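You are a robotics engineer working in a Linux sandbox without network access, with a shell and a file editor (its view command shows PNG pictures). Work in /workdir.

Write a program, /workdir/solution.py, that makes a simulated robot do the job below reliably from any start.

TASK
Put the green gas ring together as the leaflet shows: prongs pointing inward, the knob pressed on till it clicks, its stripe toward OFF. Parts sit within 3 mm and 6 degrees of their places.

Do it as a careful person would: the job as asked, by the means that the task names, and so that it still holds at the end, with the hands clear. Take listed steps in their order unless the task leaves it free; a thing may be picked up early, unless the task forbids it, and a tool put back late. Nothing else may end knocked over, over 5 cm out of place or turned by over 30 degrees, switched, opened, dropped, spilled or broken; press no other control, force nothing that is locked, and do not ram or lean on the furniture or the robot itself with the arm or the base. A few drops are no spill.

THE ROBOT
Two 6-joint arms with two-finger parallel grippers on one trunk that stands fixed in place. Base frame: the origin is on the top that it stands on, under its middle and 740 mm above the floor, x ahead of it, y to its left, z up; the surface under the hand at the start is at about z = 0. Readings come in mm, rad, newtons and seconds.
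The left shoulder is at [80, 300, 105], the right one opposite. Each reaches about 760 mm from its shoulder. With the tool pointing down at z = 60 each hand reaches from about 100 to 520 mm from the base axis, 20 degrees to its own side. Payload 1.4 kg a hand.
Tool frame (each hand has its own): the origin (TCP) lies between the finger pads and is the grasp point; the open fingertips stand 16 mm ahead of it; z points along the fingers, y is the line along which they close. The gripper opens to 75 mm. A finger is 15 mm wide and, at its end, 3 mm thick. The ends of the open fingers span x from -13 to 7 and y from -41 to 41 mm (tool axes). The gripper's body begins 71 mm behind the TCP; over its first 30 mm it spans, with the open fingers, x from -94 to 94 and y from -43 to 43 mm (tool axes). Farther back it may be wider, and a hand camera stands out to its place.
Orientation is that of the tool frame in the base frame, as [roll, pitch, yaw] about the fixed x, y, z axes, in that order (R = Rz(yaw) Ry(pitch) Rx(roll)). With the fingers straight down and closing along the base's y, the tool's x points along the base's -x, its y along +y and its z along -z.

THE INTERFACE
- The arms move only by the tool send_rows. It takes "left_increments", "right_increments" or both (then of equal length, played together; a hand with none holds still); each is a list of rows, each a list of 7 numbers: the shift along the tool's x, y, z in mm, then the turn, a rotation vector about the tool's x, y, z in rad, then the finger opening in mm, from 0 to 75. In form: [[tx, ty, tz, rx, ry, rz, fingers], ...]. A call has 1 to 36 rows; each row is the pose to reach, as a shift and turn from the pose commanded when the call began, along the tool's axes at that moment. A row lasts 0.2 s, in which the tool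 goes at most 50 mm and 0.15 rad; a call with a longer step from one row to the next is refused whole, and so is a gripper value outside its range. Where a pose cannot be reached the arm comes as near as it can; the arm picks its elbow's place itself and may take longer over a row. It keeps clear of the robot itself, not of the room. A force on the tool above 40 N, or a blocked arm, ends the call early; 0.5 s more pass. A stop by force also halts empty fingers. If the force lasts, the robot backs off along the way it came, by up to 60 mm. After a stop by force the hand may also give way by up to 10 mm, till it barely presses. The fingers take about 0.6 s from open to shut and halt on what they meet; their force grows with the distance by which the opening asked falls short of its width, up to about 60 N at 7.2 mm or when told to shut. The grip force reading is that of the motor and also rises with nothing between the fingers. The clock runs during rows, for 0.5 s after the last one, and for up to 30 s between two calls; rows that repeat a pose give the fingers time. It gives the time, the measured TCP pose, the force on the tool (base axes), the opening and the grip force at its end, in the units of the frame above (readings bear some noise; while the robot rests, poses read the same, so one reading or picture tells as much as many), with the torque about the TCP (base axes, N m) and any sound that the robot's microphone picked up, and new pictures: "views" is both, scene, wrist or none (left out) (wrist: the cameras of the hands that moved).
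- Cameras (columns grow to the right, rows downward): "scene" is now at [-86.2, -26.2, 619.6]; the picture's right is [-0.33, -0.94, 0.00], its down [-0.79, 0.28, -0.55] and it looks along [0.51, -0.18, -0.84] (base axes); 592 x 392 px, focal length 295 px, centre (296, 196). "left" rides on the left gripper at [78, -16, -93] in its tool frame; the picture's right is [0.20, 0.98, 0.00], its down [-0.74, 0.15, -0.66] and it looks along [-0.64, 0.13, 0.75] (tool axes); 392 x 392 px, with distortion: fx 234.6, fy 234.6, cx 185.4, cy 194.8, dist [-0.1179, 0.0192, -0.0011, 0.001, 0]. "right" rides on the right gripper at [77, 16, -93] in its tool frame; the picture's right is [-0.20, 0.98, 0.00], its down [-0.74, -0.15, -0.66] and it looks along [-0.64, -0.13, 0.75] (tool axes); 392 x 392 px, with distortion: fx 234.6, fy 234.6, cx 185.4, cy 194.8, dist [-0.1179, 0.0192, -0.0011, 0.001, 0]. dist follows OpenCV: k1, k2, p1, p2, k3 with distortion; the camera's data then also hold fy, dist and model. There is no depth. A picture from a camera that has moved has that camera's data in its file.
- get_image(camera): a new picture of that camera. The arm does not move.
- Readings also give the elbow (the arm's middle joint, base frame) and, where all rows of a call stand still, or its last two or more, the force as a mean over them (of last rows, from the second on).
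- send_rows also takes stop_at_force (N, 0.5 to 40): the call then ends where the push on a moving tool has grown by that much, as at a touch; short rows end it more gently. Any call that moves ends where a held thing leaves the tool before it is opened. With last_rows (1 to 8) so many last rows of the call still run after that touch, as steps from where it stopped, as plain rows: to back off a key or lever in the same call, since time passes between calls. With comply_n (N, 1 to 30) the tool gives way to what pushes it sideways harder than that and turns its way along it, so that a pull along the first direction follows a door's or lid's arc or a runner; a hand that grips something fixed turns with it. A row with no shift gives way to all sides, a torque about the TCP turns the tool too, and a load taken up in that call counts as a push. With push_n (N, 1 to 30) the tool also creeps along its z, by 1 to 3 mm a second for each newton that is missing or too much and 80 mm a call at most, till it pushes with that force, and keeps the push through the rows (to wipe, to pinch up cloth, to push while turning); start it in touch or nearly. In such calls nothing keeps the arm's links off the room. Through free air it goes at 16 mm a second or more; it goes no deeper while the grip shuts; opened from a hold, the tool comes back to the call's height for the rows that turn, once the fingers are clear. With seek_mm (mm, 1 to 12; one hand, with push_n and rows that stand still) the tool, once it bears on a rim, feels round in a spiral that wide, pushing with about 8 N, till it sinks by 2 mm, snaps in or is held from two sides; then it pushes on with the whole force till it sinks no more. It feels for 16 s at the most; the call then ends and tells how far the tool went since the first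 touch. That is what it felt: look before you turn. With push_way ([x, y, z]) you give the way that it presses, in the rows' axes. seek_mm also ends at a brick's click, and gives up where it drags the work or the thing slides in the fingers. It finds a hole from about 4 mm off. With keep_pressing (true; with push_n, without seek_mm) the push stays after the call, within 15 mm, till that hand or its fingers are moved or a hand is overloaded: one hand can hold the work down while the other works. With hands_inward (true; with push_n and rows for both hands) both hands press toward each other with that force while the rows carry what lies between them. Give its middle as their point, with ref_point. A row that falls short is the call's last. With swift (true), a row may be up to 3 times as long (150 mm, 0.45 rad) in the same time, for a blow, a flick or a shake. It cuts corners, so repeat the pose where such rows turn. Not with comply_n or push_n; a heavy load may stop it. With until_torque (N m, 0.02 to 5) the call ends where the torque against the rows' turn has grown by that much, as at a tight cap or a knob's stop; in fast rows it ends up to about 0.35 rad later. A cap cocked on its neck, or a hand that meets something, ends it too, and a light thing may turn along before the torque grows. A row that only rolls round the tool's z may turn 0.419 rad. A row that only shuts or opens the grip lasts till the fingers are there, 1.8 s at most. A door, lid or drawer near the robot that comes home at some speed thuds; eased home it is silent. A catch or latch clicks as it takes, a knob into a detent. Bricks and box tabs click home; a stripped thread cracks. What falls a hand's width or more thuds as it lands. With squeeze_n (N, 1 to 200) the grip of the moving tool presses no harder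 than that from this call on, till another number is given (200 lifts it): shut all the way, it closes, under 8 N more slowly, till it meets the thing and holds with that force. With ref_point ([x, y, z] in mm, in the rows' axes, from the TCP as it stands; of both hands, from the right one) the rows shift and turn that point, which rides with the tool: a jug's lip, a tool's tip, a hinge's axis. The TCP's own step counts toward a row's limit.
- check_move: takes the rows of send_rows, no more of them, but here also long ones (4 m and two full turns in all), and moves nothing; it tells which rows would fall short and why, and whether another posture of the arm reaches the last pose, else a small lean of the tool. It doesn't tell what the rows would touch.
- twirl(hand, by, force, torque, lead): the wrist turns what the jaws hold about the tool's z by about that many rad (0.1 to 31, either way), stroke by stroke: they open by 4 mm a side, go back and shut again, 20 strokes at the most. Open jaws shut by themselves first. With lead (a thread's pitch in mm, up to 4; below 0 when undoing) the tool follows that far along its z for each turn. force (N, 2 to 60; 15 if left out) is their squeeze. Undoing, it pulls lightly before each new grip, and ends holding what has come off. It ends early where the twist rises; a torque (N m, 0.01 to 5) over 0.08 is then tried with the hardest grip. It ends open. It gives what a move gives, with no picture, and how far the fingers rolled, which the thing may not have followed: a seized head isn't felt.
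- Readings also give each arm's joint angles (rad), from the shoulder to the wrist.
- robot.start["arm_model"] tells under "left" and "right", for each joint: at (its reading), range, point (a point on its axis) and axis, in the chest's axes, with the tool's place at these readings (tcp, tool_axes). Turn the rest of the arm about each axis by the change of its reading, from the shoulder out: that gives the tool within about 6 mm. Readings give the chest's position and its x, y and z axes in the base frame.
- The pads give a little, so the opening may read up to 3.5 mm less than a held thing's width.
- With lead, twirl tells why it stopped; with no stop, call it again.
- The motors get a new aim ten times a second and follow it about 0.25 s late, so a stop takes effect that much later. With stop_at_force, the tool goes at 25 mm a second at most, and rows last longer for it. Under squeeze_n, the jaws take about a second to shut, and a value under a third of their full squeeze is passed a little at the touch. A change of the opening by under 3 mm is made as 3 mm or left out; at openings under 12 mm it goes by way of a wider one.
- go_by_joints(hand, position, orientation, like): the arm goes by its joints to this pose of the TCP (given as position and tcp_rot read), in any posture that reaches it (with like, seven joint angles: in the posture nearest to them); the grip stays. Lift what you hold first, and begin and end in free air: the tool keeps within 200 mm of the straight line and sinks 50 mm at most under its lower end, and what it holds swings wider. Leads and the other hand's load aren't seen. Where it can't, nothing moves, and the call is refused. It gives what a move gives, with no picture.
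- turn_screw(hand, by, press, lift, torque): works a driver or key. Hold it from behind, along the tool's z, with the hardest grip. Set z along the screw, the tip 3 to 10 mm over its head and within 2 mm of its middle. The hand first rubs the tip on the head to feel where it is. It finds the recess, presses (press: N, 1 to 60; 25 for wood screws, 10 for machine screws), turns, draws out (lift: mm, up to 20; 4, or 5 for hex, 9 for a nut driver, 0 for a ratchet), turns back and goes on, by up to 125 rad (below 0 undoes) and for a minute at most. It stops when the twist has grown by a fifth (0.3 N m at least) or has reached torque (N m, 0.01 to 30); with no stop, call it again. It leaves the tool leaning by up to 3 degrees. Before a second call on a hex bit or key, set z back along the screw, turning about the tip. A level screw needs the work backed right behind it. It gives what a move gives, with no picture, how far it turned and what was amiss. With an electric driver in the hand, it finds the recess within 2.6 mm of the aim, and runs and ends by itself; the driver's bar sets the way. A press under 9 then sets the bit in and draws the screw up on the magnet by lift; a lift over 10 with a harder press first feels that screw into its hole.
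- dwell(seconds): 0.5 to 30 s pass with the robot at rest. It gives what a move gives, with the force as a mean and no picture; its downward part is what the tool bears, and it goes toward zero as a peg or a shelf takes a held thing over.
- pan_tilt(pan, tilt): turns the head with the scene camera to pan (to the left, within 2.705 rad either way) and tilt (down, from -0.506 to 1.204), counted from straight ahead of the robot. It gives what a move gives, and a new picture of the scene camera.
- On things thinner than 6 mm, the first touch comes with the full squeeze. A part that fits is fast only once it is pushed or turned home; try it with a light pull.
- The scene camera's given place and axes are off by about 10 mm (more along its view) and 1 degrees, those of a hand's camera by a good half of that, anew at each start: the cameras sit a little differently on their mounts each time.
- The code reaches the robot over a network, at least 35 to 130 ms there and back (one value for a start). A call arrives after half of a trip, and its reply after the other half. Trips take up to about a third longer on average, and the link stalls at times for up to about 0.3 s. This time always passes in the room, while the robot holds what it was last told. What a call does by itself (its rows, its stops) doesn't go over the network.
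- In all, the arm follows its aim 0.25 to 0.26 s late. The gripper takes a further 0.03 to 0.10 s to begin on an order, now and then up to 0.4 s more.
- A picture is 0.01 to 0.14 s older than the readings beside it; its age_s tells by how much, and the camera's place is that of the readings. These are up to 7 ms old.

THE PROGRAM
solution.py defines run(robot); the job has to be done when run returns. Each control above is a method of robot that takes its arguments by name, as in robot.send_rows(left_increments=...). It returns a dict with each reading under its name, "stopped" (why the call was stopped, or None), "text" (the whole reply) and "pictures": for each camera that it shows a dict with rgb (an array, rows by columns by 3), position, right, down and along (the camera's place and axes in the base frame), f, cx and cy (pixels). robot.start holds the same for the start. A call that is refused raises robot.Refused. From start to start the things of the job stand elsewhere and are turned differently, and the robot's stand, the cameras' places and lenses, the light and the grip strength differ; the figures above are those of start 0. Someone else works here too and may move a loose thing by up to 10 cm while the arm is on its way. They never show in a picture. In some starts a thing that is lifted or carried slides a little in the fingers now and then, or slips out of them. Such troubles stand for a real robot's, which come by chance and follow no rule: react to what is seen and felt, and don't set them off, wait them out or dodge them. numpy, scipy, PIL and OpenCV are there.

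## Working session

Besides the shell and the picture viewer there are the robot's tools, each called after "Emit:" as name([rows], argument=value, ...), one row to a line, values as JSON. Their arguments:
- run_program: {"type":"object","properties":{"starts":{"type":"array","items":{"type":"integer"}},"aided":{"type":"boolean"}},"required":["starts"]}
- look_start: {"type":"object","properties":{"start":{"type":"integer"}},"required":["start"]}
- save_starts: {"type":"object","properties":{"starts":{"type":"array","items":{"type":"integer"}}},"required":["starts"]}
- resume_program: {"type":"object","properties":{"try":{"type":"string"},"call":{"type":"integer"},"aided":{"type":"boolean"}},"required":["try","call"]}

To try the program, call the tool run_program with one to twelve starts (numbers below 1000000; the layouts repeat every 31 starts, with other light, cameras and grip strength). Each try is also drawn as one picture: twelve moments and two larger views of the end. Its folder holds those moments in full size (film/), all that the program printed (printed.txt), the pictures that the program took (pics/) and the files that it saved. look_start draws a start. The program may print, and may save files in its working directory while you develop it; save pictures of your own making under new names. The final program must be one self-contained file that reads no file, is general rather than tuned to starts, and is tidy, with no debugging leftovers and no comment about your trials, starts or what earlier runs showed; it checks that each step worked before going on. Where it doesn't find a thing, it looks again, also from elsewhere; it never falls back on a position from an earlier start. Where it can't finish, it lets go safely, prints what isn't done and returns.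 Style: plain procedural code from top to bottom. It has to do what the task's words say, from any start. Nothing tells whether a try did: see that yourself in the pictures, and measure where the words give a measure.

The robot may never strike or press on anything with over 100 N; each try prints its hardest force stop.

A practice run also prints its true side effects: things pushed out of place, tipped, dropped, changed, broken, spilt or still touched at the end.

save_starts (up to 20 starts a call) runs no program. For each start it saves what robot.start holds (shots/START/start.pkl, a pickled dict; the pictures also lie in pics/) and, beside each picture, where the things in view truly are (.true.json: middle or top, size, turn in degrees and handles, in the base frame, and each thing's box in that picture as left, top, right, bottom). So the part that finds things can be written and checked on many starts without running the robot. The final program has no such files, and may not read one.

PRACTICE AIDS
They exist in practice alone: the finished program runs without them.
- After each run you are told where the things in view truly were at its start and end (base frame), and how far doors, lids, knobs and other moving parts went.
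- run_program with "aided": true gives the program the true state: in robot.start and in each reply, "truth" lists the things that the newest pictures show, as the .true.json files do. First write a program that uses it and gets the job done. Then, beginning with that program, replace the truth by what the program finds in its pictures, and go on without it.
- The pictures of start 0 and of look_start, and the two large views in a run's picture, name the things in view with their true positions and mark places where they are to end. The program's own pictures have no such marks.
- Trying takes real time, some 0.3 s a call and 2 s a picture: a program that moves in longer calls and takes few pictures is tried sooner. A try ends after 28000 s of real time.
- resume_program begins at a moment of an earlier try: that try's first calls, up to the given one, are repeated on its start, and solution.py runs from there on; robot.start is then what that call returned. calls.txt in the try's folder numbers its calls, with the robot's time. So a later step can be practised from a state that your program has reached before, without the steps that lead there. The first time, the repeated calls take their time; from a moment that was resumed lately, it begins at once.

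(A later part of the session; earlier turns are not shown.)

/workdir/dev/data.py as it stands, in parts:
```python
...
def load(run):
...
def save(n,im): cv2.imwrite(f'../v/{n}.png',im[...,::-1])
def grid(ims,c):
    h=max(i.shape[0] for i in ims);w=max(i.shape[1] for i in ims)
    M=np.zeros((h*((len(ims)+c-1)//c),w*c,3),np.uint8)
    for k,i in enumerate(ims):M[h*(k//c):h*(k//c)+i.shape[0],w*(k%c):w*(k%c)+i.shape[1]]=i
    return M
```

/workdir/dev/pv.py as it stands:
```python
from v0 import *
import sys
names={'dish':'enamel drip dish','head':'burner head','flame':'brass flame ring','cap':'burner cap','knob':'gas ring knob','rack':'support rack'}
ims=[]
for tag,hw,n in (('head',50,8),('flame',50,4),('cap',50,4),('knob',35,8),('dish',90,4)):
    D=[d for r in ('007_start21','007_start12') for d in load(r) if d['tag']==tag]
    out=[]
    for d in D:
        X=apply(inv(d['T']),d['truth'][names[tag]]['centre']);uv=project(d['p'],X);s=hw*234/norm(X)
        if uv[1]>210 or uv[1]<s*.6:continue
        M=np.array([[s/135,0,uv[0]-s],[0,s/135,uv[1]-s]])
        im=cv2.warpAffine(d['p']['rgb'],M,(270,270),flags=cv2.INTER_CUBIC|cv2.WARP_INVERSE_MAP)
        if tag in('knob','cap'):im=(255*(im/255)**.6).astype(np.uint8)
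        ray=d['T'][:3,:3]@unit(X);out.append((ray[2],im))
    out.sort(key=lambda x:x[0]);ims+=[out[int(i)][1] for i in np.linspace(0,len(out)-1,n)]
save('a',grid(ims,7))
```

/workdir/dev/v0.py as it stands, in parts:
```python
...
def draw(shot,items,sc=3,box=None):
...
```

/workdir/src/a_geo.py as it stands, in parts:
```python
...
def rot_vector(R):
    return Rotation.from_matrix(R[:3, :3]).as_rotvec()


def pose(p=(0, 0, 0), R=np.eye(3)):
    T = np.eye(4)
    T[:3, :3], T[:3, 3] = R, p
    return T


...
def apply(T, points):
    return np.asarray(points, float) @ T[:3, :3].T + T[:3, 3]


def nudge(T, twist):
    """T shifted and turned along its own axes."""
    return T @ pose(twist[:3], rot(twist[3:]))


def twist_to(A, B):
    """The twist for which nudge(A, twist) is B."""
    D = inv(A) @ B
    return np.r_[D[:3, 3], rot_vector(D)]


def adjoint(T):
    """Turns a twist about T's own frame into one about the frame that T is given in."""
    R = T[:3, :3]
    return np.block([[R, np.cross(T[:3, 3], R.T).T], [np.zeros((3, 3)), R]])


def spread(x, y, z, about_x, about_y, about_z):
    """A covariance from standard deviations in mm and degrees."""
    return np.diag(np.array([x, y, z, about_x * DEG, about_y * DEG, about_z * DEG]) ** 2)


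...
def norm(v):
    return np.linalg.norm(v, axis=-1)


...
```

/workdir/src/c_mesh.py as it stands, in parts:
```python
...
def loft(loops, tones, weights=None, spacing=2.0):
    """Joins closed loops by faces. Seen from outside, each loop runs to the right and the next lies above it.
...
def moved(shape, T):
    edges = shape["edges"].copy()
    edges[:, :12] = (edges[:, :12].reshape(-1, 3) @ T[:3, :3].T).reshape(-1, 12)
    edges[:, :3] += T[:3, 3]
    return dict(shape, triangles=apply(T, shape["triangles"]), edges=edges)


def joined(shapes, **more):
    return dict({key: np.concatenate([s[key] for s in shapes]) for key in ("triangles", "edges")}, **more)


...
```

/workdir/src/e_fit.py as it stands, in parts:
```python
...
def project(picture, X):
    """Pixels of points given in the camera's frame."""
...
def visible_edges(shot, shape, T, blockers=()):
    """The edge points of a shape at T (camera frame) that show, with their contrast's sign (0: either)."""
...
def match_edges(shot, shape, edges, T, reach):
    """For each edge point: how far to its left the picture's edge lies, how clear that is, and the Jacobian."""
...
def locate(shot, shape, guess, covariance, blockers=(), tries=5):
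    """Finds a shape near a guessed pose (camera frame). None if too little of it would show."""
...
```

View /workdir/v/a.png

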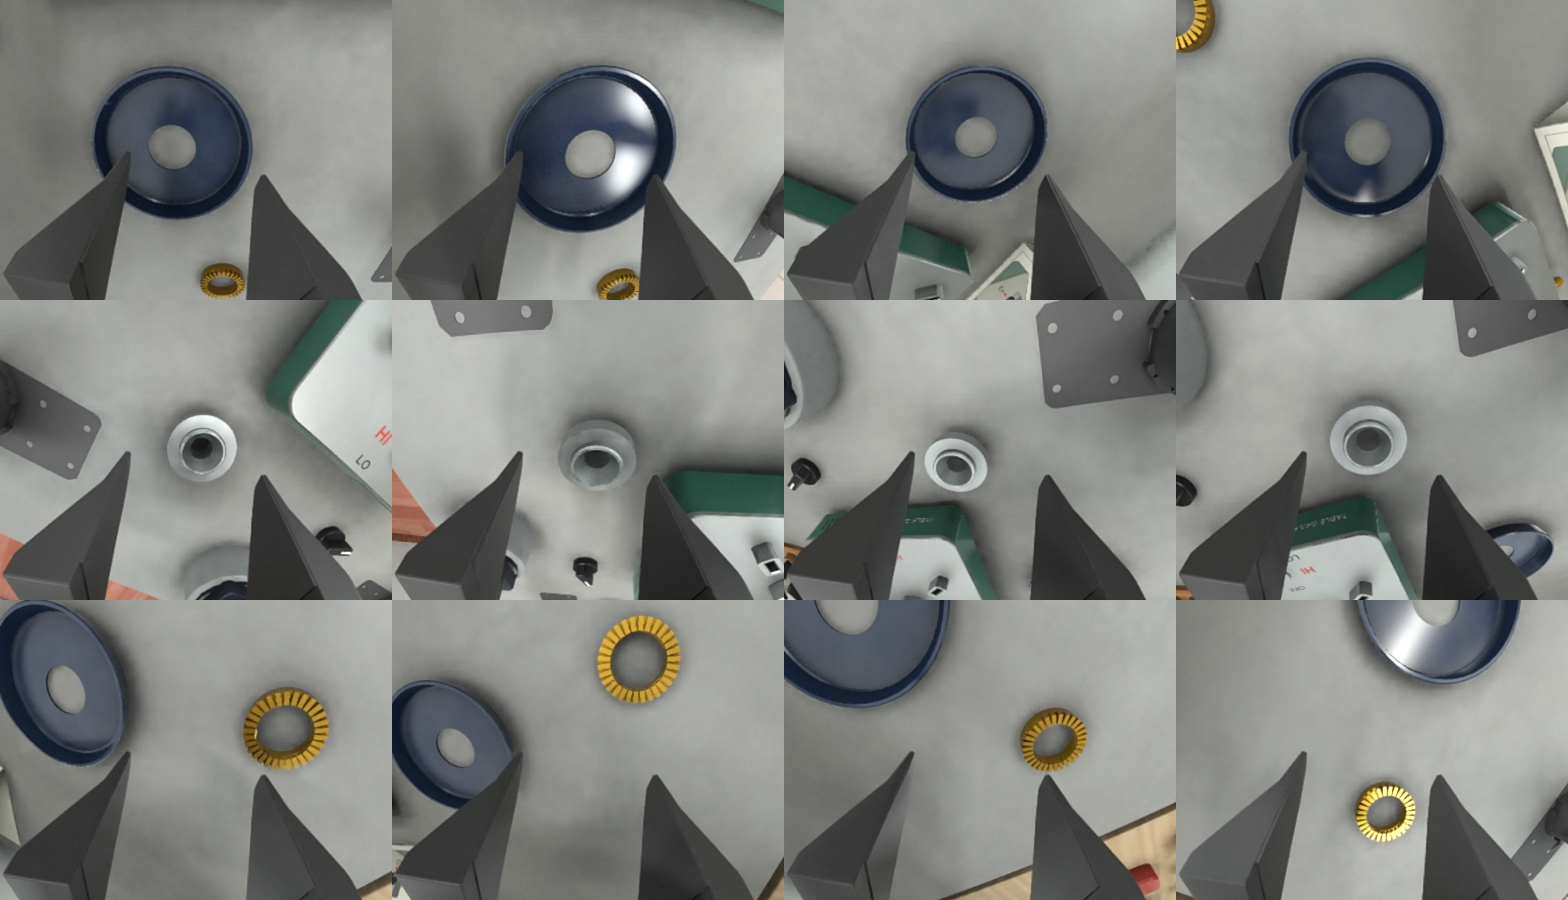

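```bash
cd /workdir/dev && export OMP_NUM_THREADS=1 OPENBLAS_NUM_THREADS=1 && python3 pv.py
```

```text
(no output)
```

View /workdir/v/a.png

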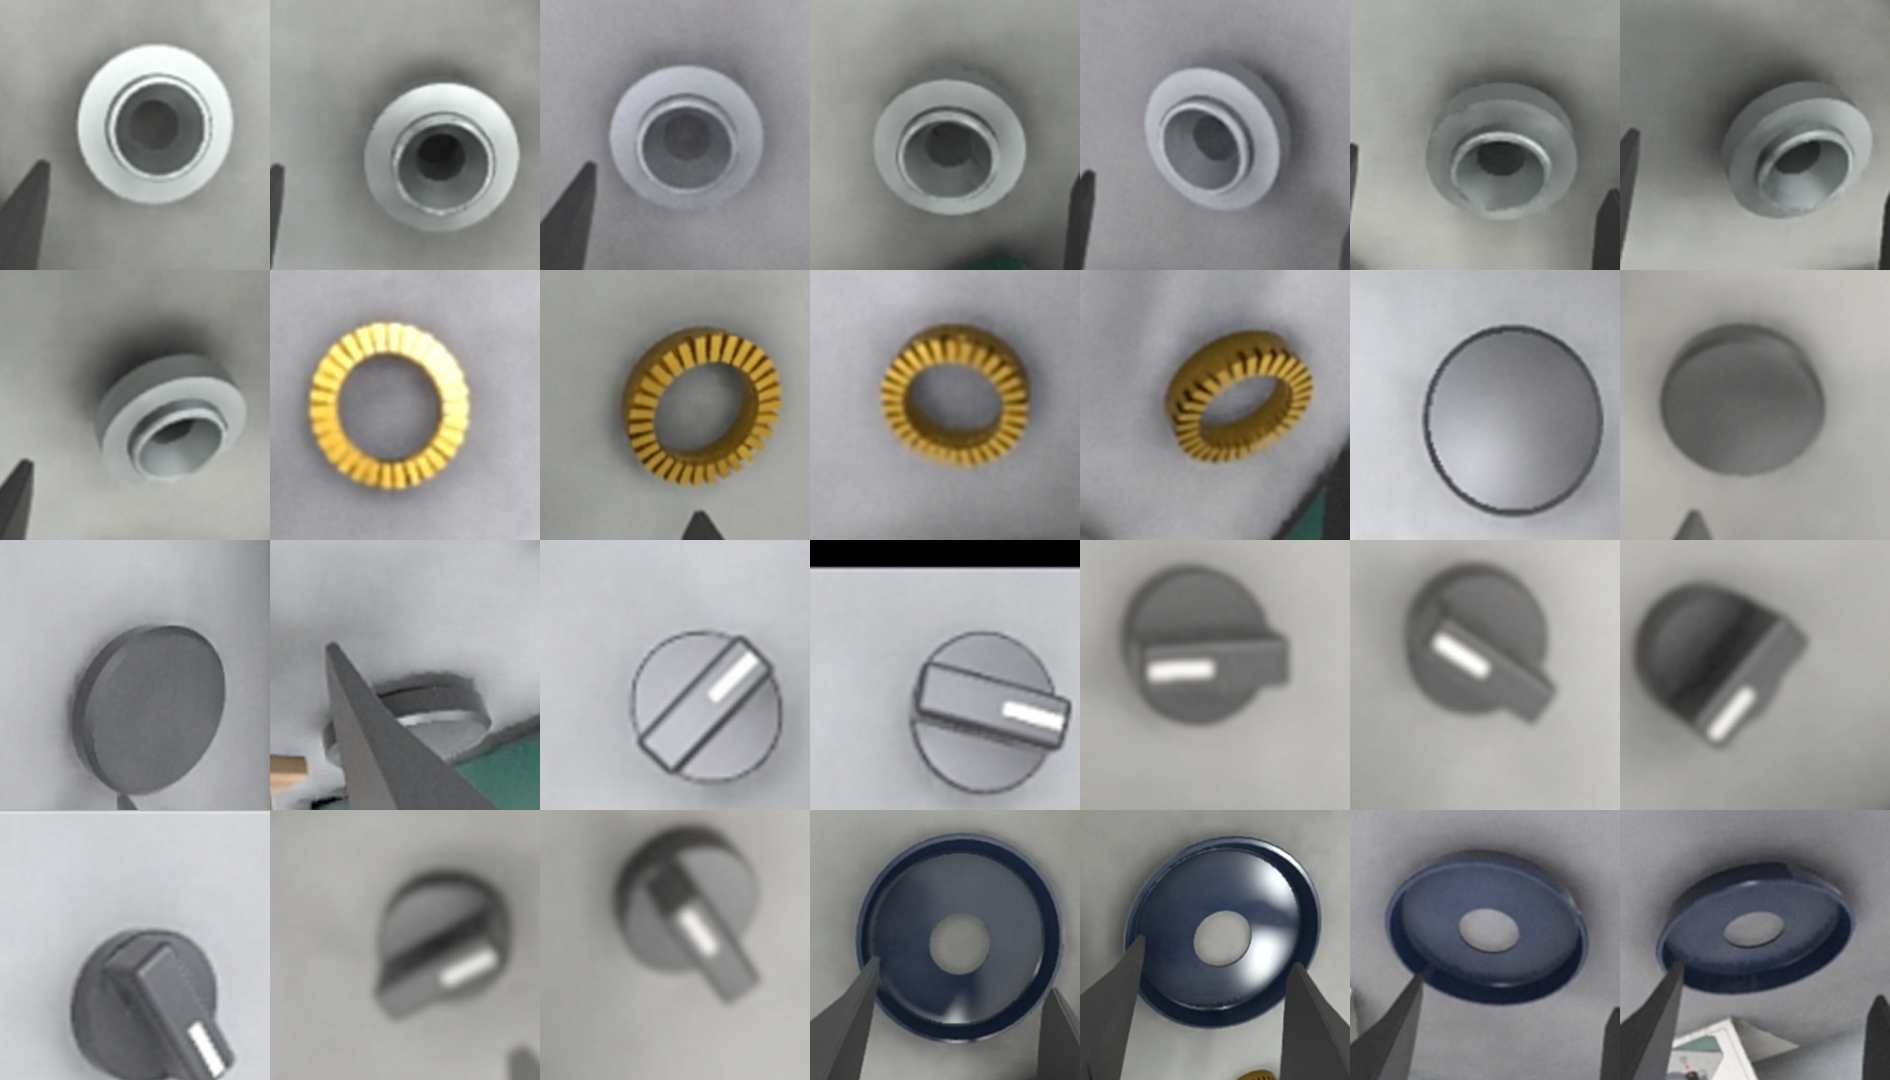

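```bash
cd /workdir/dev && export OMP_NUM_THREADS=1 OPENBLAS_NUM_THREADS=1 && python3 - <<'E'
from v0 import *
D=[d for d in load('007_start21') if d['tag']=='fingers' and d['h']=='left']
ims=[cv2.resize((255*(D[i]['p']['rgb'][120:]/255)**.6).astype(np.uint8),None,fx=2,fy=2,interpolation=cv2.INTER_CUBIC) for i in (7,9,11,12)]
save('a',grid(ims,2))
E
```

```text
(no output)
```

View /workdir/v/a.png

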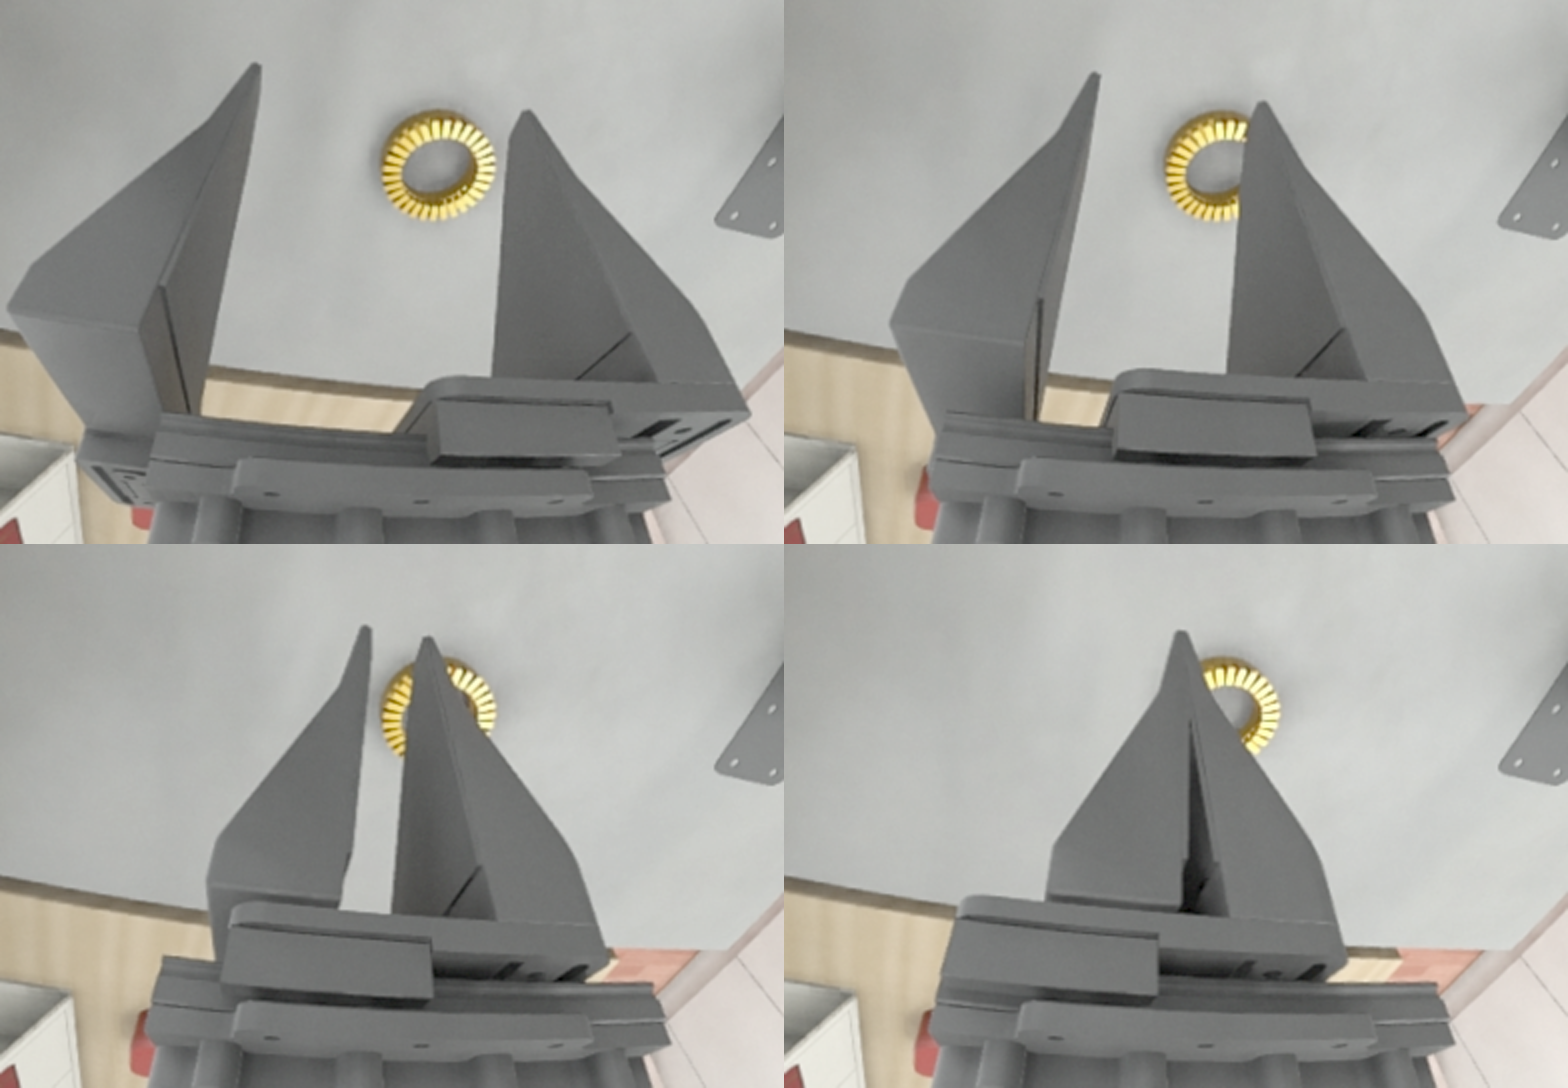

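```bash
cd /workdir/dev && export OMP_NUM_THREADS=1 OPENBLAS_NUM_THREADS=1 && cat > fi1.py <<'E'
from v0 import *
MOUNT={'left':pose([77.6,-16,-93.4],rot(rot_vector(np.array([[.203,-.7388,-.6426],[.9792,.153,.1335],[0,-.6563,.7545]])))),
 'right':pose([77.6,16,-93.4],rot(rot_vector(np.array([[-.2026,-.7384,-.6431],[.9793,-.1531,-.1327],[0,-.6567,.7542]]))))}
P0=dict(z0=15.5,f0=6,b0=-5,t0=3,i0=0,z1=-13,f1=6,b1=-23.5,t1=7.7,i1=0.5,j1=0,z2=-51,f2=6,b2=-46,t2=24,i2=3,j2=2,z3=-62,f3=6,b3=-52,t3=25,i3=4,j3=3)
def fingers(p,w):
    loops=[]
    for k in (3,2,1,0):
        f,b,t,i,z=(p[c+str(k)] for c in 'fbtiz');j=p.get('j%d'%k,0)
        loops.append([[f,i,z],[f,t,z],[b,min(t,j+3),z],[b,j,z]])
    loops.append([[0,1.5,p['z0']]]*4)
    F=loft(loops,[-1]*4,[0,.5,1,1,0],2)
    F['triangles']=F['triangles']
    A=moved(F,pose([0,w/2,0]))
    B=loft([np.array(l)[::-1]*[1,-1,1]-[0,w/2,0] for l in loops],[-1]*4,[0,.5,1,1,0],2)
    return joined([A,B],mix=(.33,.34,.33),plain=True)
def free0():
    m=np.ones((392,392),bool);m[295:]=False;return m
if __name__=='__main__':
    G=[]
    for run in ('007_start21','007_start12'):
        for h in MOUNT:
            D=[d for d in load(run) if d['tag']=='fingers' and d['h']==h][-7:]
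            G.append(dict(h=h,shots=[(dict(d['p'],free=free0()),d['r'][h+'_gripper_width']) for d in D]))
    for s in range(31):
        st=pickle.load(open(f'../shots/{s}/start.pkl','rb'))
        for h in MOUNT:G.append(dict(h=h,shots=[(dict(st['pictures'][h],free=free0()),st[h+'_gripper_width'])]))
    cov=spread(5,5,5,.5,.5,.5)
    for g in G:
        g['guess']=inv(MOUNT[g['h']]);sh,w=g['shots'][0]
        c=adjoint(MOUNT[g['h']])@cov@adjoint(MOUNT[g['h']]).T;g['prior']=np.linalg.inv(c)
        r=locate(sh,fingers(P0,w),g['guess'],c);g['T']=r['pose'];g['share']=r['share']
    print(np.array([g['share'] for g in G]))
    G=[g for g in G if g['share']>.35]
    P={k:v+np.random.rand()*.01 for k,v in P0.items()};free=[k for k in P0 if k not in('z3','i0','b3','j3','i3','f3')];n=len(free)
    for reach in (3,3,2,2,1.5,1.5):
        cache={}
        def models(w):
            w=round(w,1)
            if w not in cache:
                M=fingers(P,w);dM=[]
                for k in free:
                    for e in (1e-4,-1e-4):
                        M2=fingers({**P,k:P[k]+e},w)
                        if M2['edges'].shape==M['edges'].shape:break
                    dM.append((M2['edges'][:,:3]-M['edges'][:,:3])/e)
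                cache[w]=M,np.stack(dM,-1)
            return cache[w]
        Z=[]
        for g in G:
            parts=[]
            for sh,w in g['shots']:
                M,dM=models(w);e=visible_edges(sh,M,g['T']);off,clear,J=match_edges(sh,M,e,g['T'],reach)
                parts.append((off,clear*e['weight'],J,(J[:,:3,None]*dM[e['index']]).sum(1),e['weight']))
            Z.append([g]+[np.concatenate(x) for x in zip(*parts)]+[np.zeros(6)])
        dp=np.zeros(n)
        for it in range(4):
            H=np.eye(n)*.3;gr=np.zeros(n);tmp=[]
            for z in Z:
                o,off,c,J,Jp,wt,st=z
                miss=off-J@st-Jp@dp;w=c/(1+(miss/(.4*reach))**2)**2
                A=np.linalg.inv((J.T*w)@J+o['prior']);B=(J.T*w)@Jp;b=(J.T*w)@off+o['prior']@twist_to(o['T'],o['guess'])
                H+=(Jp.T*w)@Jp-B.T@A@B;gr+=(Jp.T*w)@off-B.T@A@b;tmp.append((A,B,b));o['share']=(c*np.exp(-.5*(miss/.7)**2)).sum()/wt.sum();o['A']=A
            dp=np.linalg.solve(H,gr)
            for z,(A,B,b) in zip(Z,tmp):z[-1]=A@(b-B@dp)
        for z in Z:z[0]['T']=nudge(z[0]['T'],z[-1])
        for k,d in zip(free,dp):P[k]+=d
        print(reach,np.mean([g['share'] for g in G]),abs(dp).max())
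    sd=np.sqrt(np.diag(np.linalg.inv(H)))
    print(', '.join(f'{k}={P[k]:.2f}({s:.2f})' for k,s in zip(free,sd)))
    E=np.array([twist_to(MOUNT[g['h']],inv(g['T'])) for g in G])/[1,1,1,DEG,DEG,DEG];print(E[:4],E.mean(0),E.std(0),[round(g['share'],2) for g in G[:4]],np.sqrt(np.diag(G[0]['A']))/[1,1,1,DEG,DEG,DEG])
    save('a',grid([draw(g['shots'][k][0],[(fingers(P,g['shots'][k][1]),g['T'])],2,(0,130,392,320)) for g in G[:3] for k in (0,4)],2))
E
time python3 fi1.py
```

```text
[0.7  0.61 0.69 0.63 0.7  0.61 0.66 0.62 0.67 0.69 0.62 0.66 0.67 0.62 0.6  0.58 0.66 0.66 0.64 0.65 0.64 0.63 0.65 0.59 0.63 0.68 0.69 0.61 0.63 0.66 0.67 0.7  0.69 0.58 0.61 0.59 0.64 0.5  0.67
 0.58 0.59 0.53 0.67 0.62 0.66 0.62 0.67 0.66 0.65 0.69 0.66 0.66 0.64 0.64 0.57 0.52 0.65 0.63 0.62 0.65 0.63 0.65 0.68 0.66 0.69 0.69]
3 0.802212047777706 9.273915986164015
3 0.8622417679751215 4.530278908400446
2 0.8630847893557493 1.0597485762465246
2 0.8627119928307423 0.21710494612588865
1.5 0.8613544208983144 0.7165786290940687
1.5 0.8612349888408735 0.15976129639781655
z0=15.31(0.53), f0=7.40(0.33), b0=-4.76(0.34), t0=2.79(0.04), z1=-11.63(0.54), f1=7.56(0.33), b1=-28.19(0.39), t1=7.52(0.06), i1=0.84(0.07), j1=0.86(0.04), z2=-47.73(0.57), f2=7.60(0.34), b2=-61.39(0.55), t2=22.61(0.12), i2=3.11(0.07), j2=3.41(0.10), t3=26.09(0.26)
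[[-5.54  1.26  0.39  0.37 -0.15  0.35]
 [-1.16 -2.97 -2.62 -0.    0.5   0.07]
 [-2.35 -1.2  -6.11 -0.2   0.19  0.4 ]
 [-0.4  -7.5  -4.44 -0.04  0.59 -0.16]] [-0.22 -1.17 -1.33 -0.    0.09 -0.05] [3.18 2.89 5.55 0.29 0.26 0.31] [np.float64(0.82), np.float64(0.69), np.float64(0.73), np.float64(0.76)] [0.06 0.03 0.11 0.04 0.09 0.05]
real	0m27.219s
user	0m26.436s
sys	0m1.278s
```

View /workdir/v/a.png

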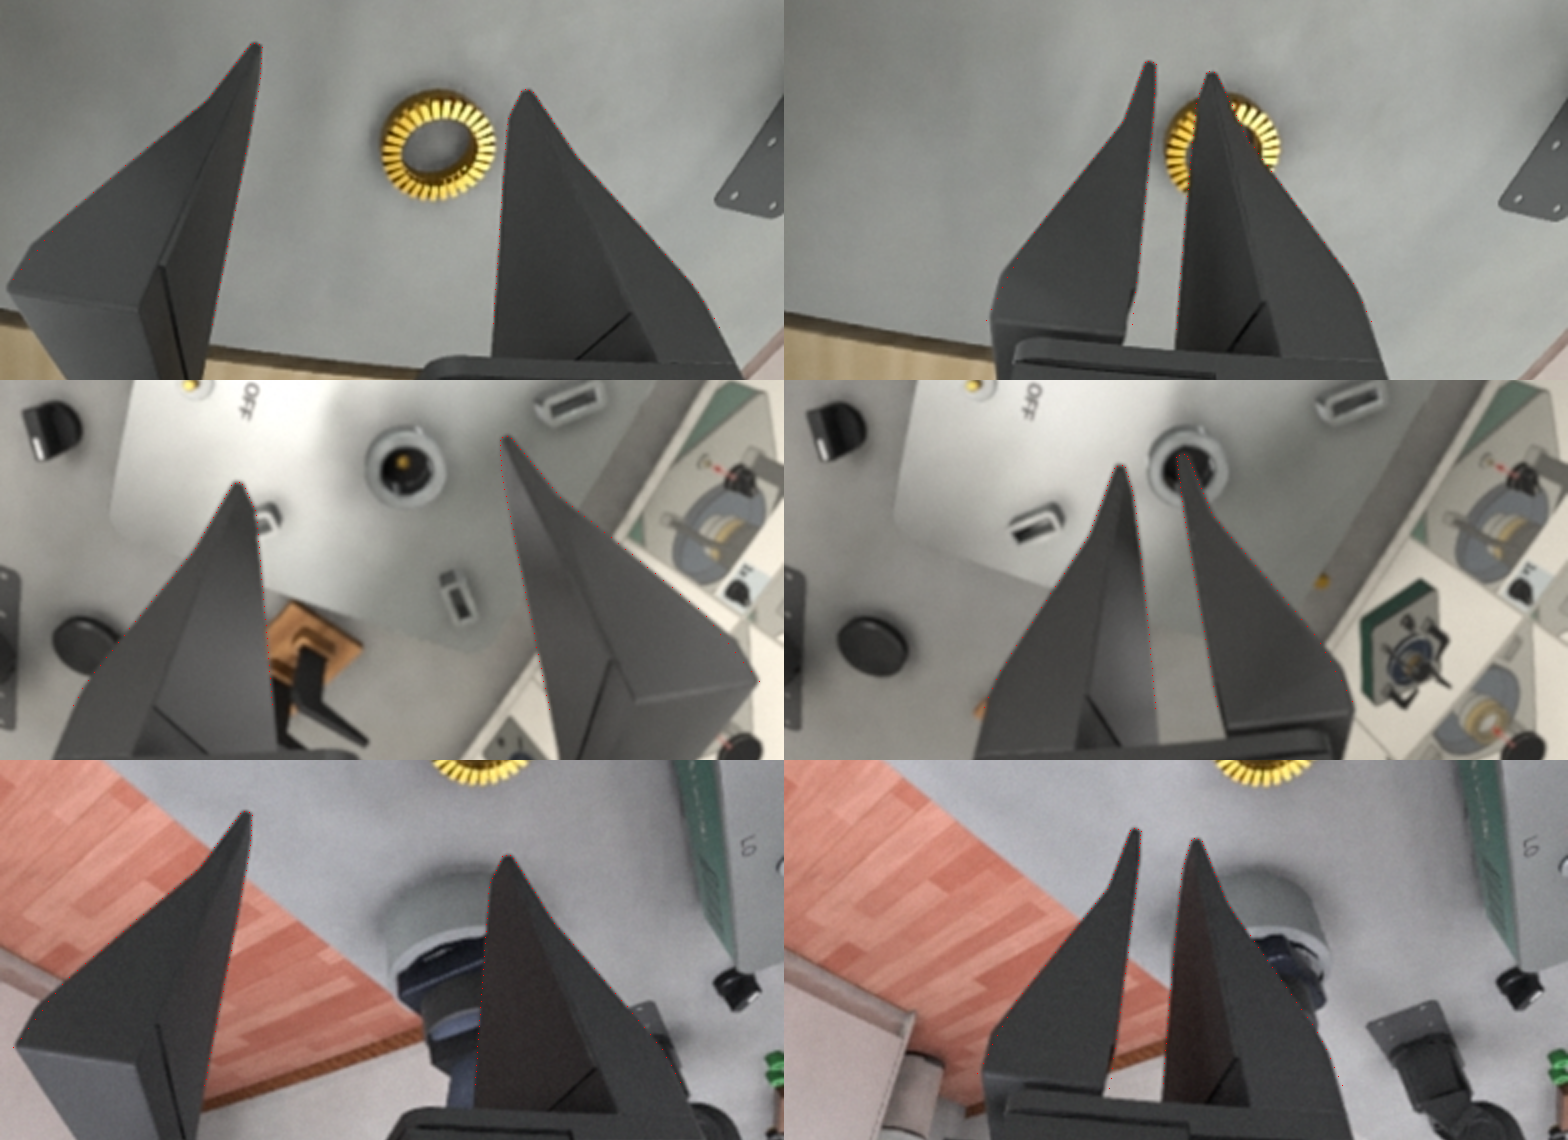

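```bash
cd /workdir/dev && export OMP_NUM_THREADS=1 OPENBLAS_NUM_THREADS=1 && python3 - <<'E'
from v0 import *
ims=[]
for run in ('007_start21','007_start12'):
    D=[d for d in load(run) if d['tag']=='stove']
    b=D[0]['truth']['gas ring body'];S=pose([*b['centre'][:2],0],rz((b['yaw']+90)*DEG))@pose([8,0,0])
    for d in D[::3][:6]:
        X=apply(inv(d['T'])@S,[0,0,68]);uv=project(d['p'],X);s=45*234/norm(X)
        M=np.array([[s/130,0,uv[0]-s],[0,s/130,uv[1]-s]])
        ims.append(cv2.warpAffine(d['p']['rgb'],M,(260,260),flags=cv2.INTER_CUBIC|cv2.WARP_INVERSE_MAP))
A=grid(ims,6)
D=[d for r in('007_start21','007_start12') for d in load(r) if d['tag']=='rack']
B=grid([cv2.resize((255*(d['p']['rgb'][:250,40:352]/255)**.7).astype(np.uint8),(390,312),interpolation=cv2.INTER_CUBIC) for d in D[1::3][:8]],4)
save('a',np.vstack([A,B]))
E
```

```text
(no output)
```

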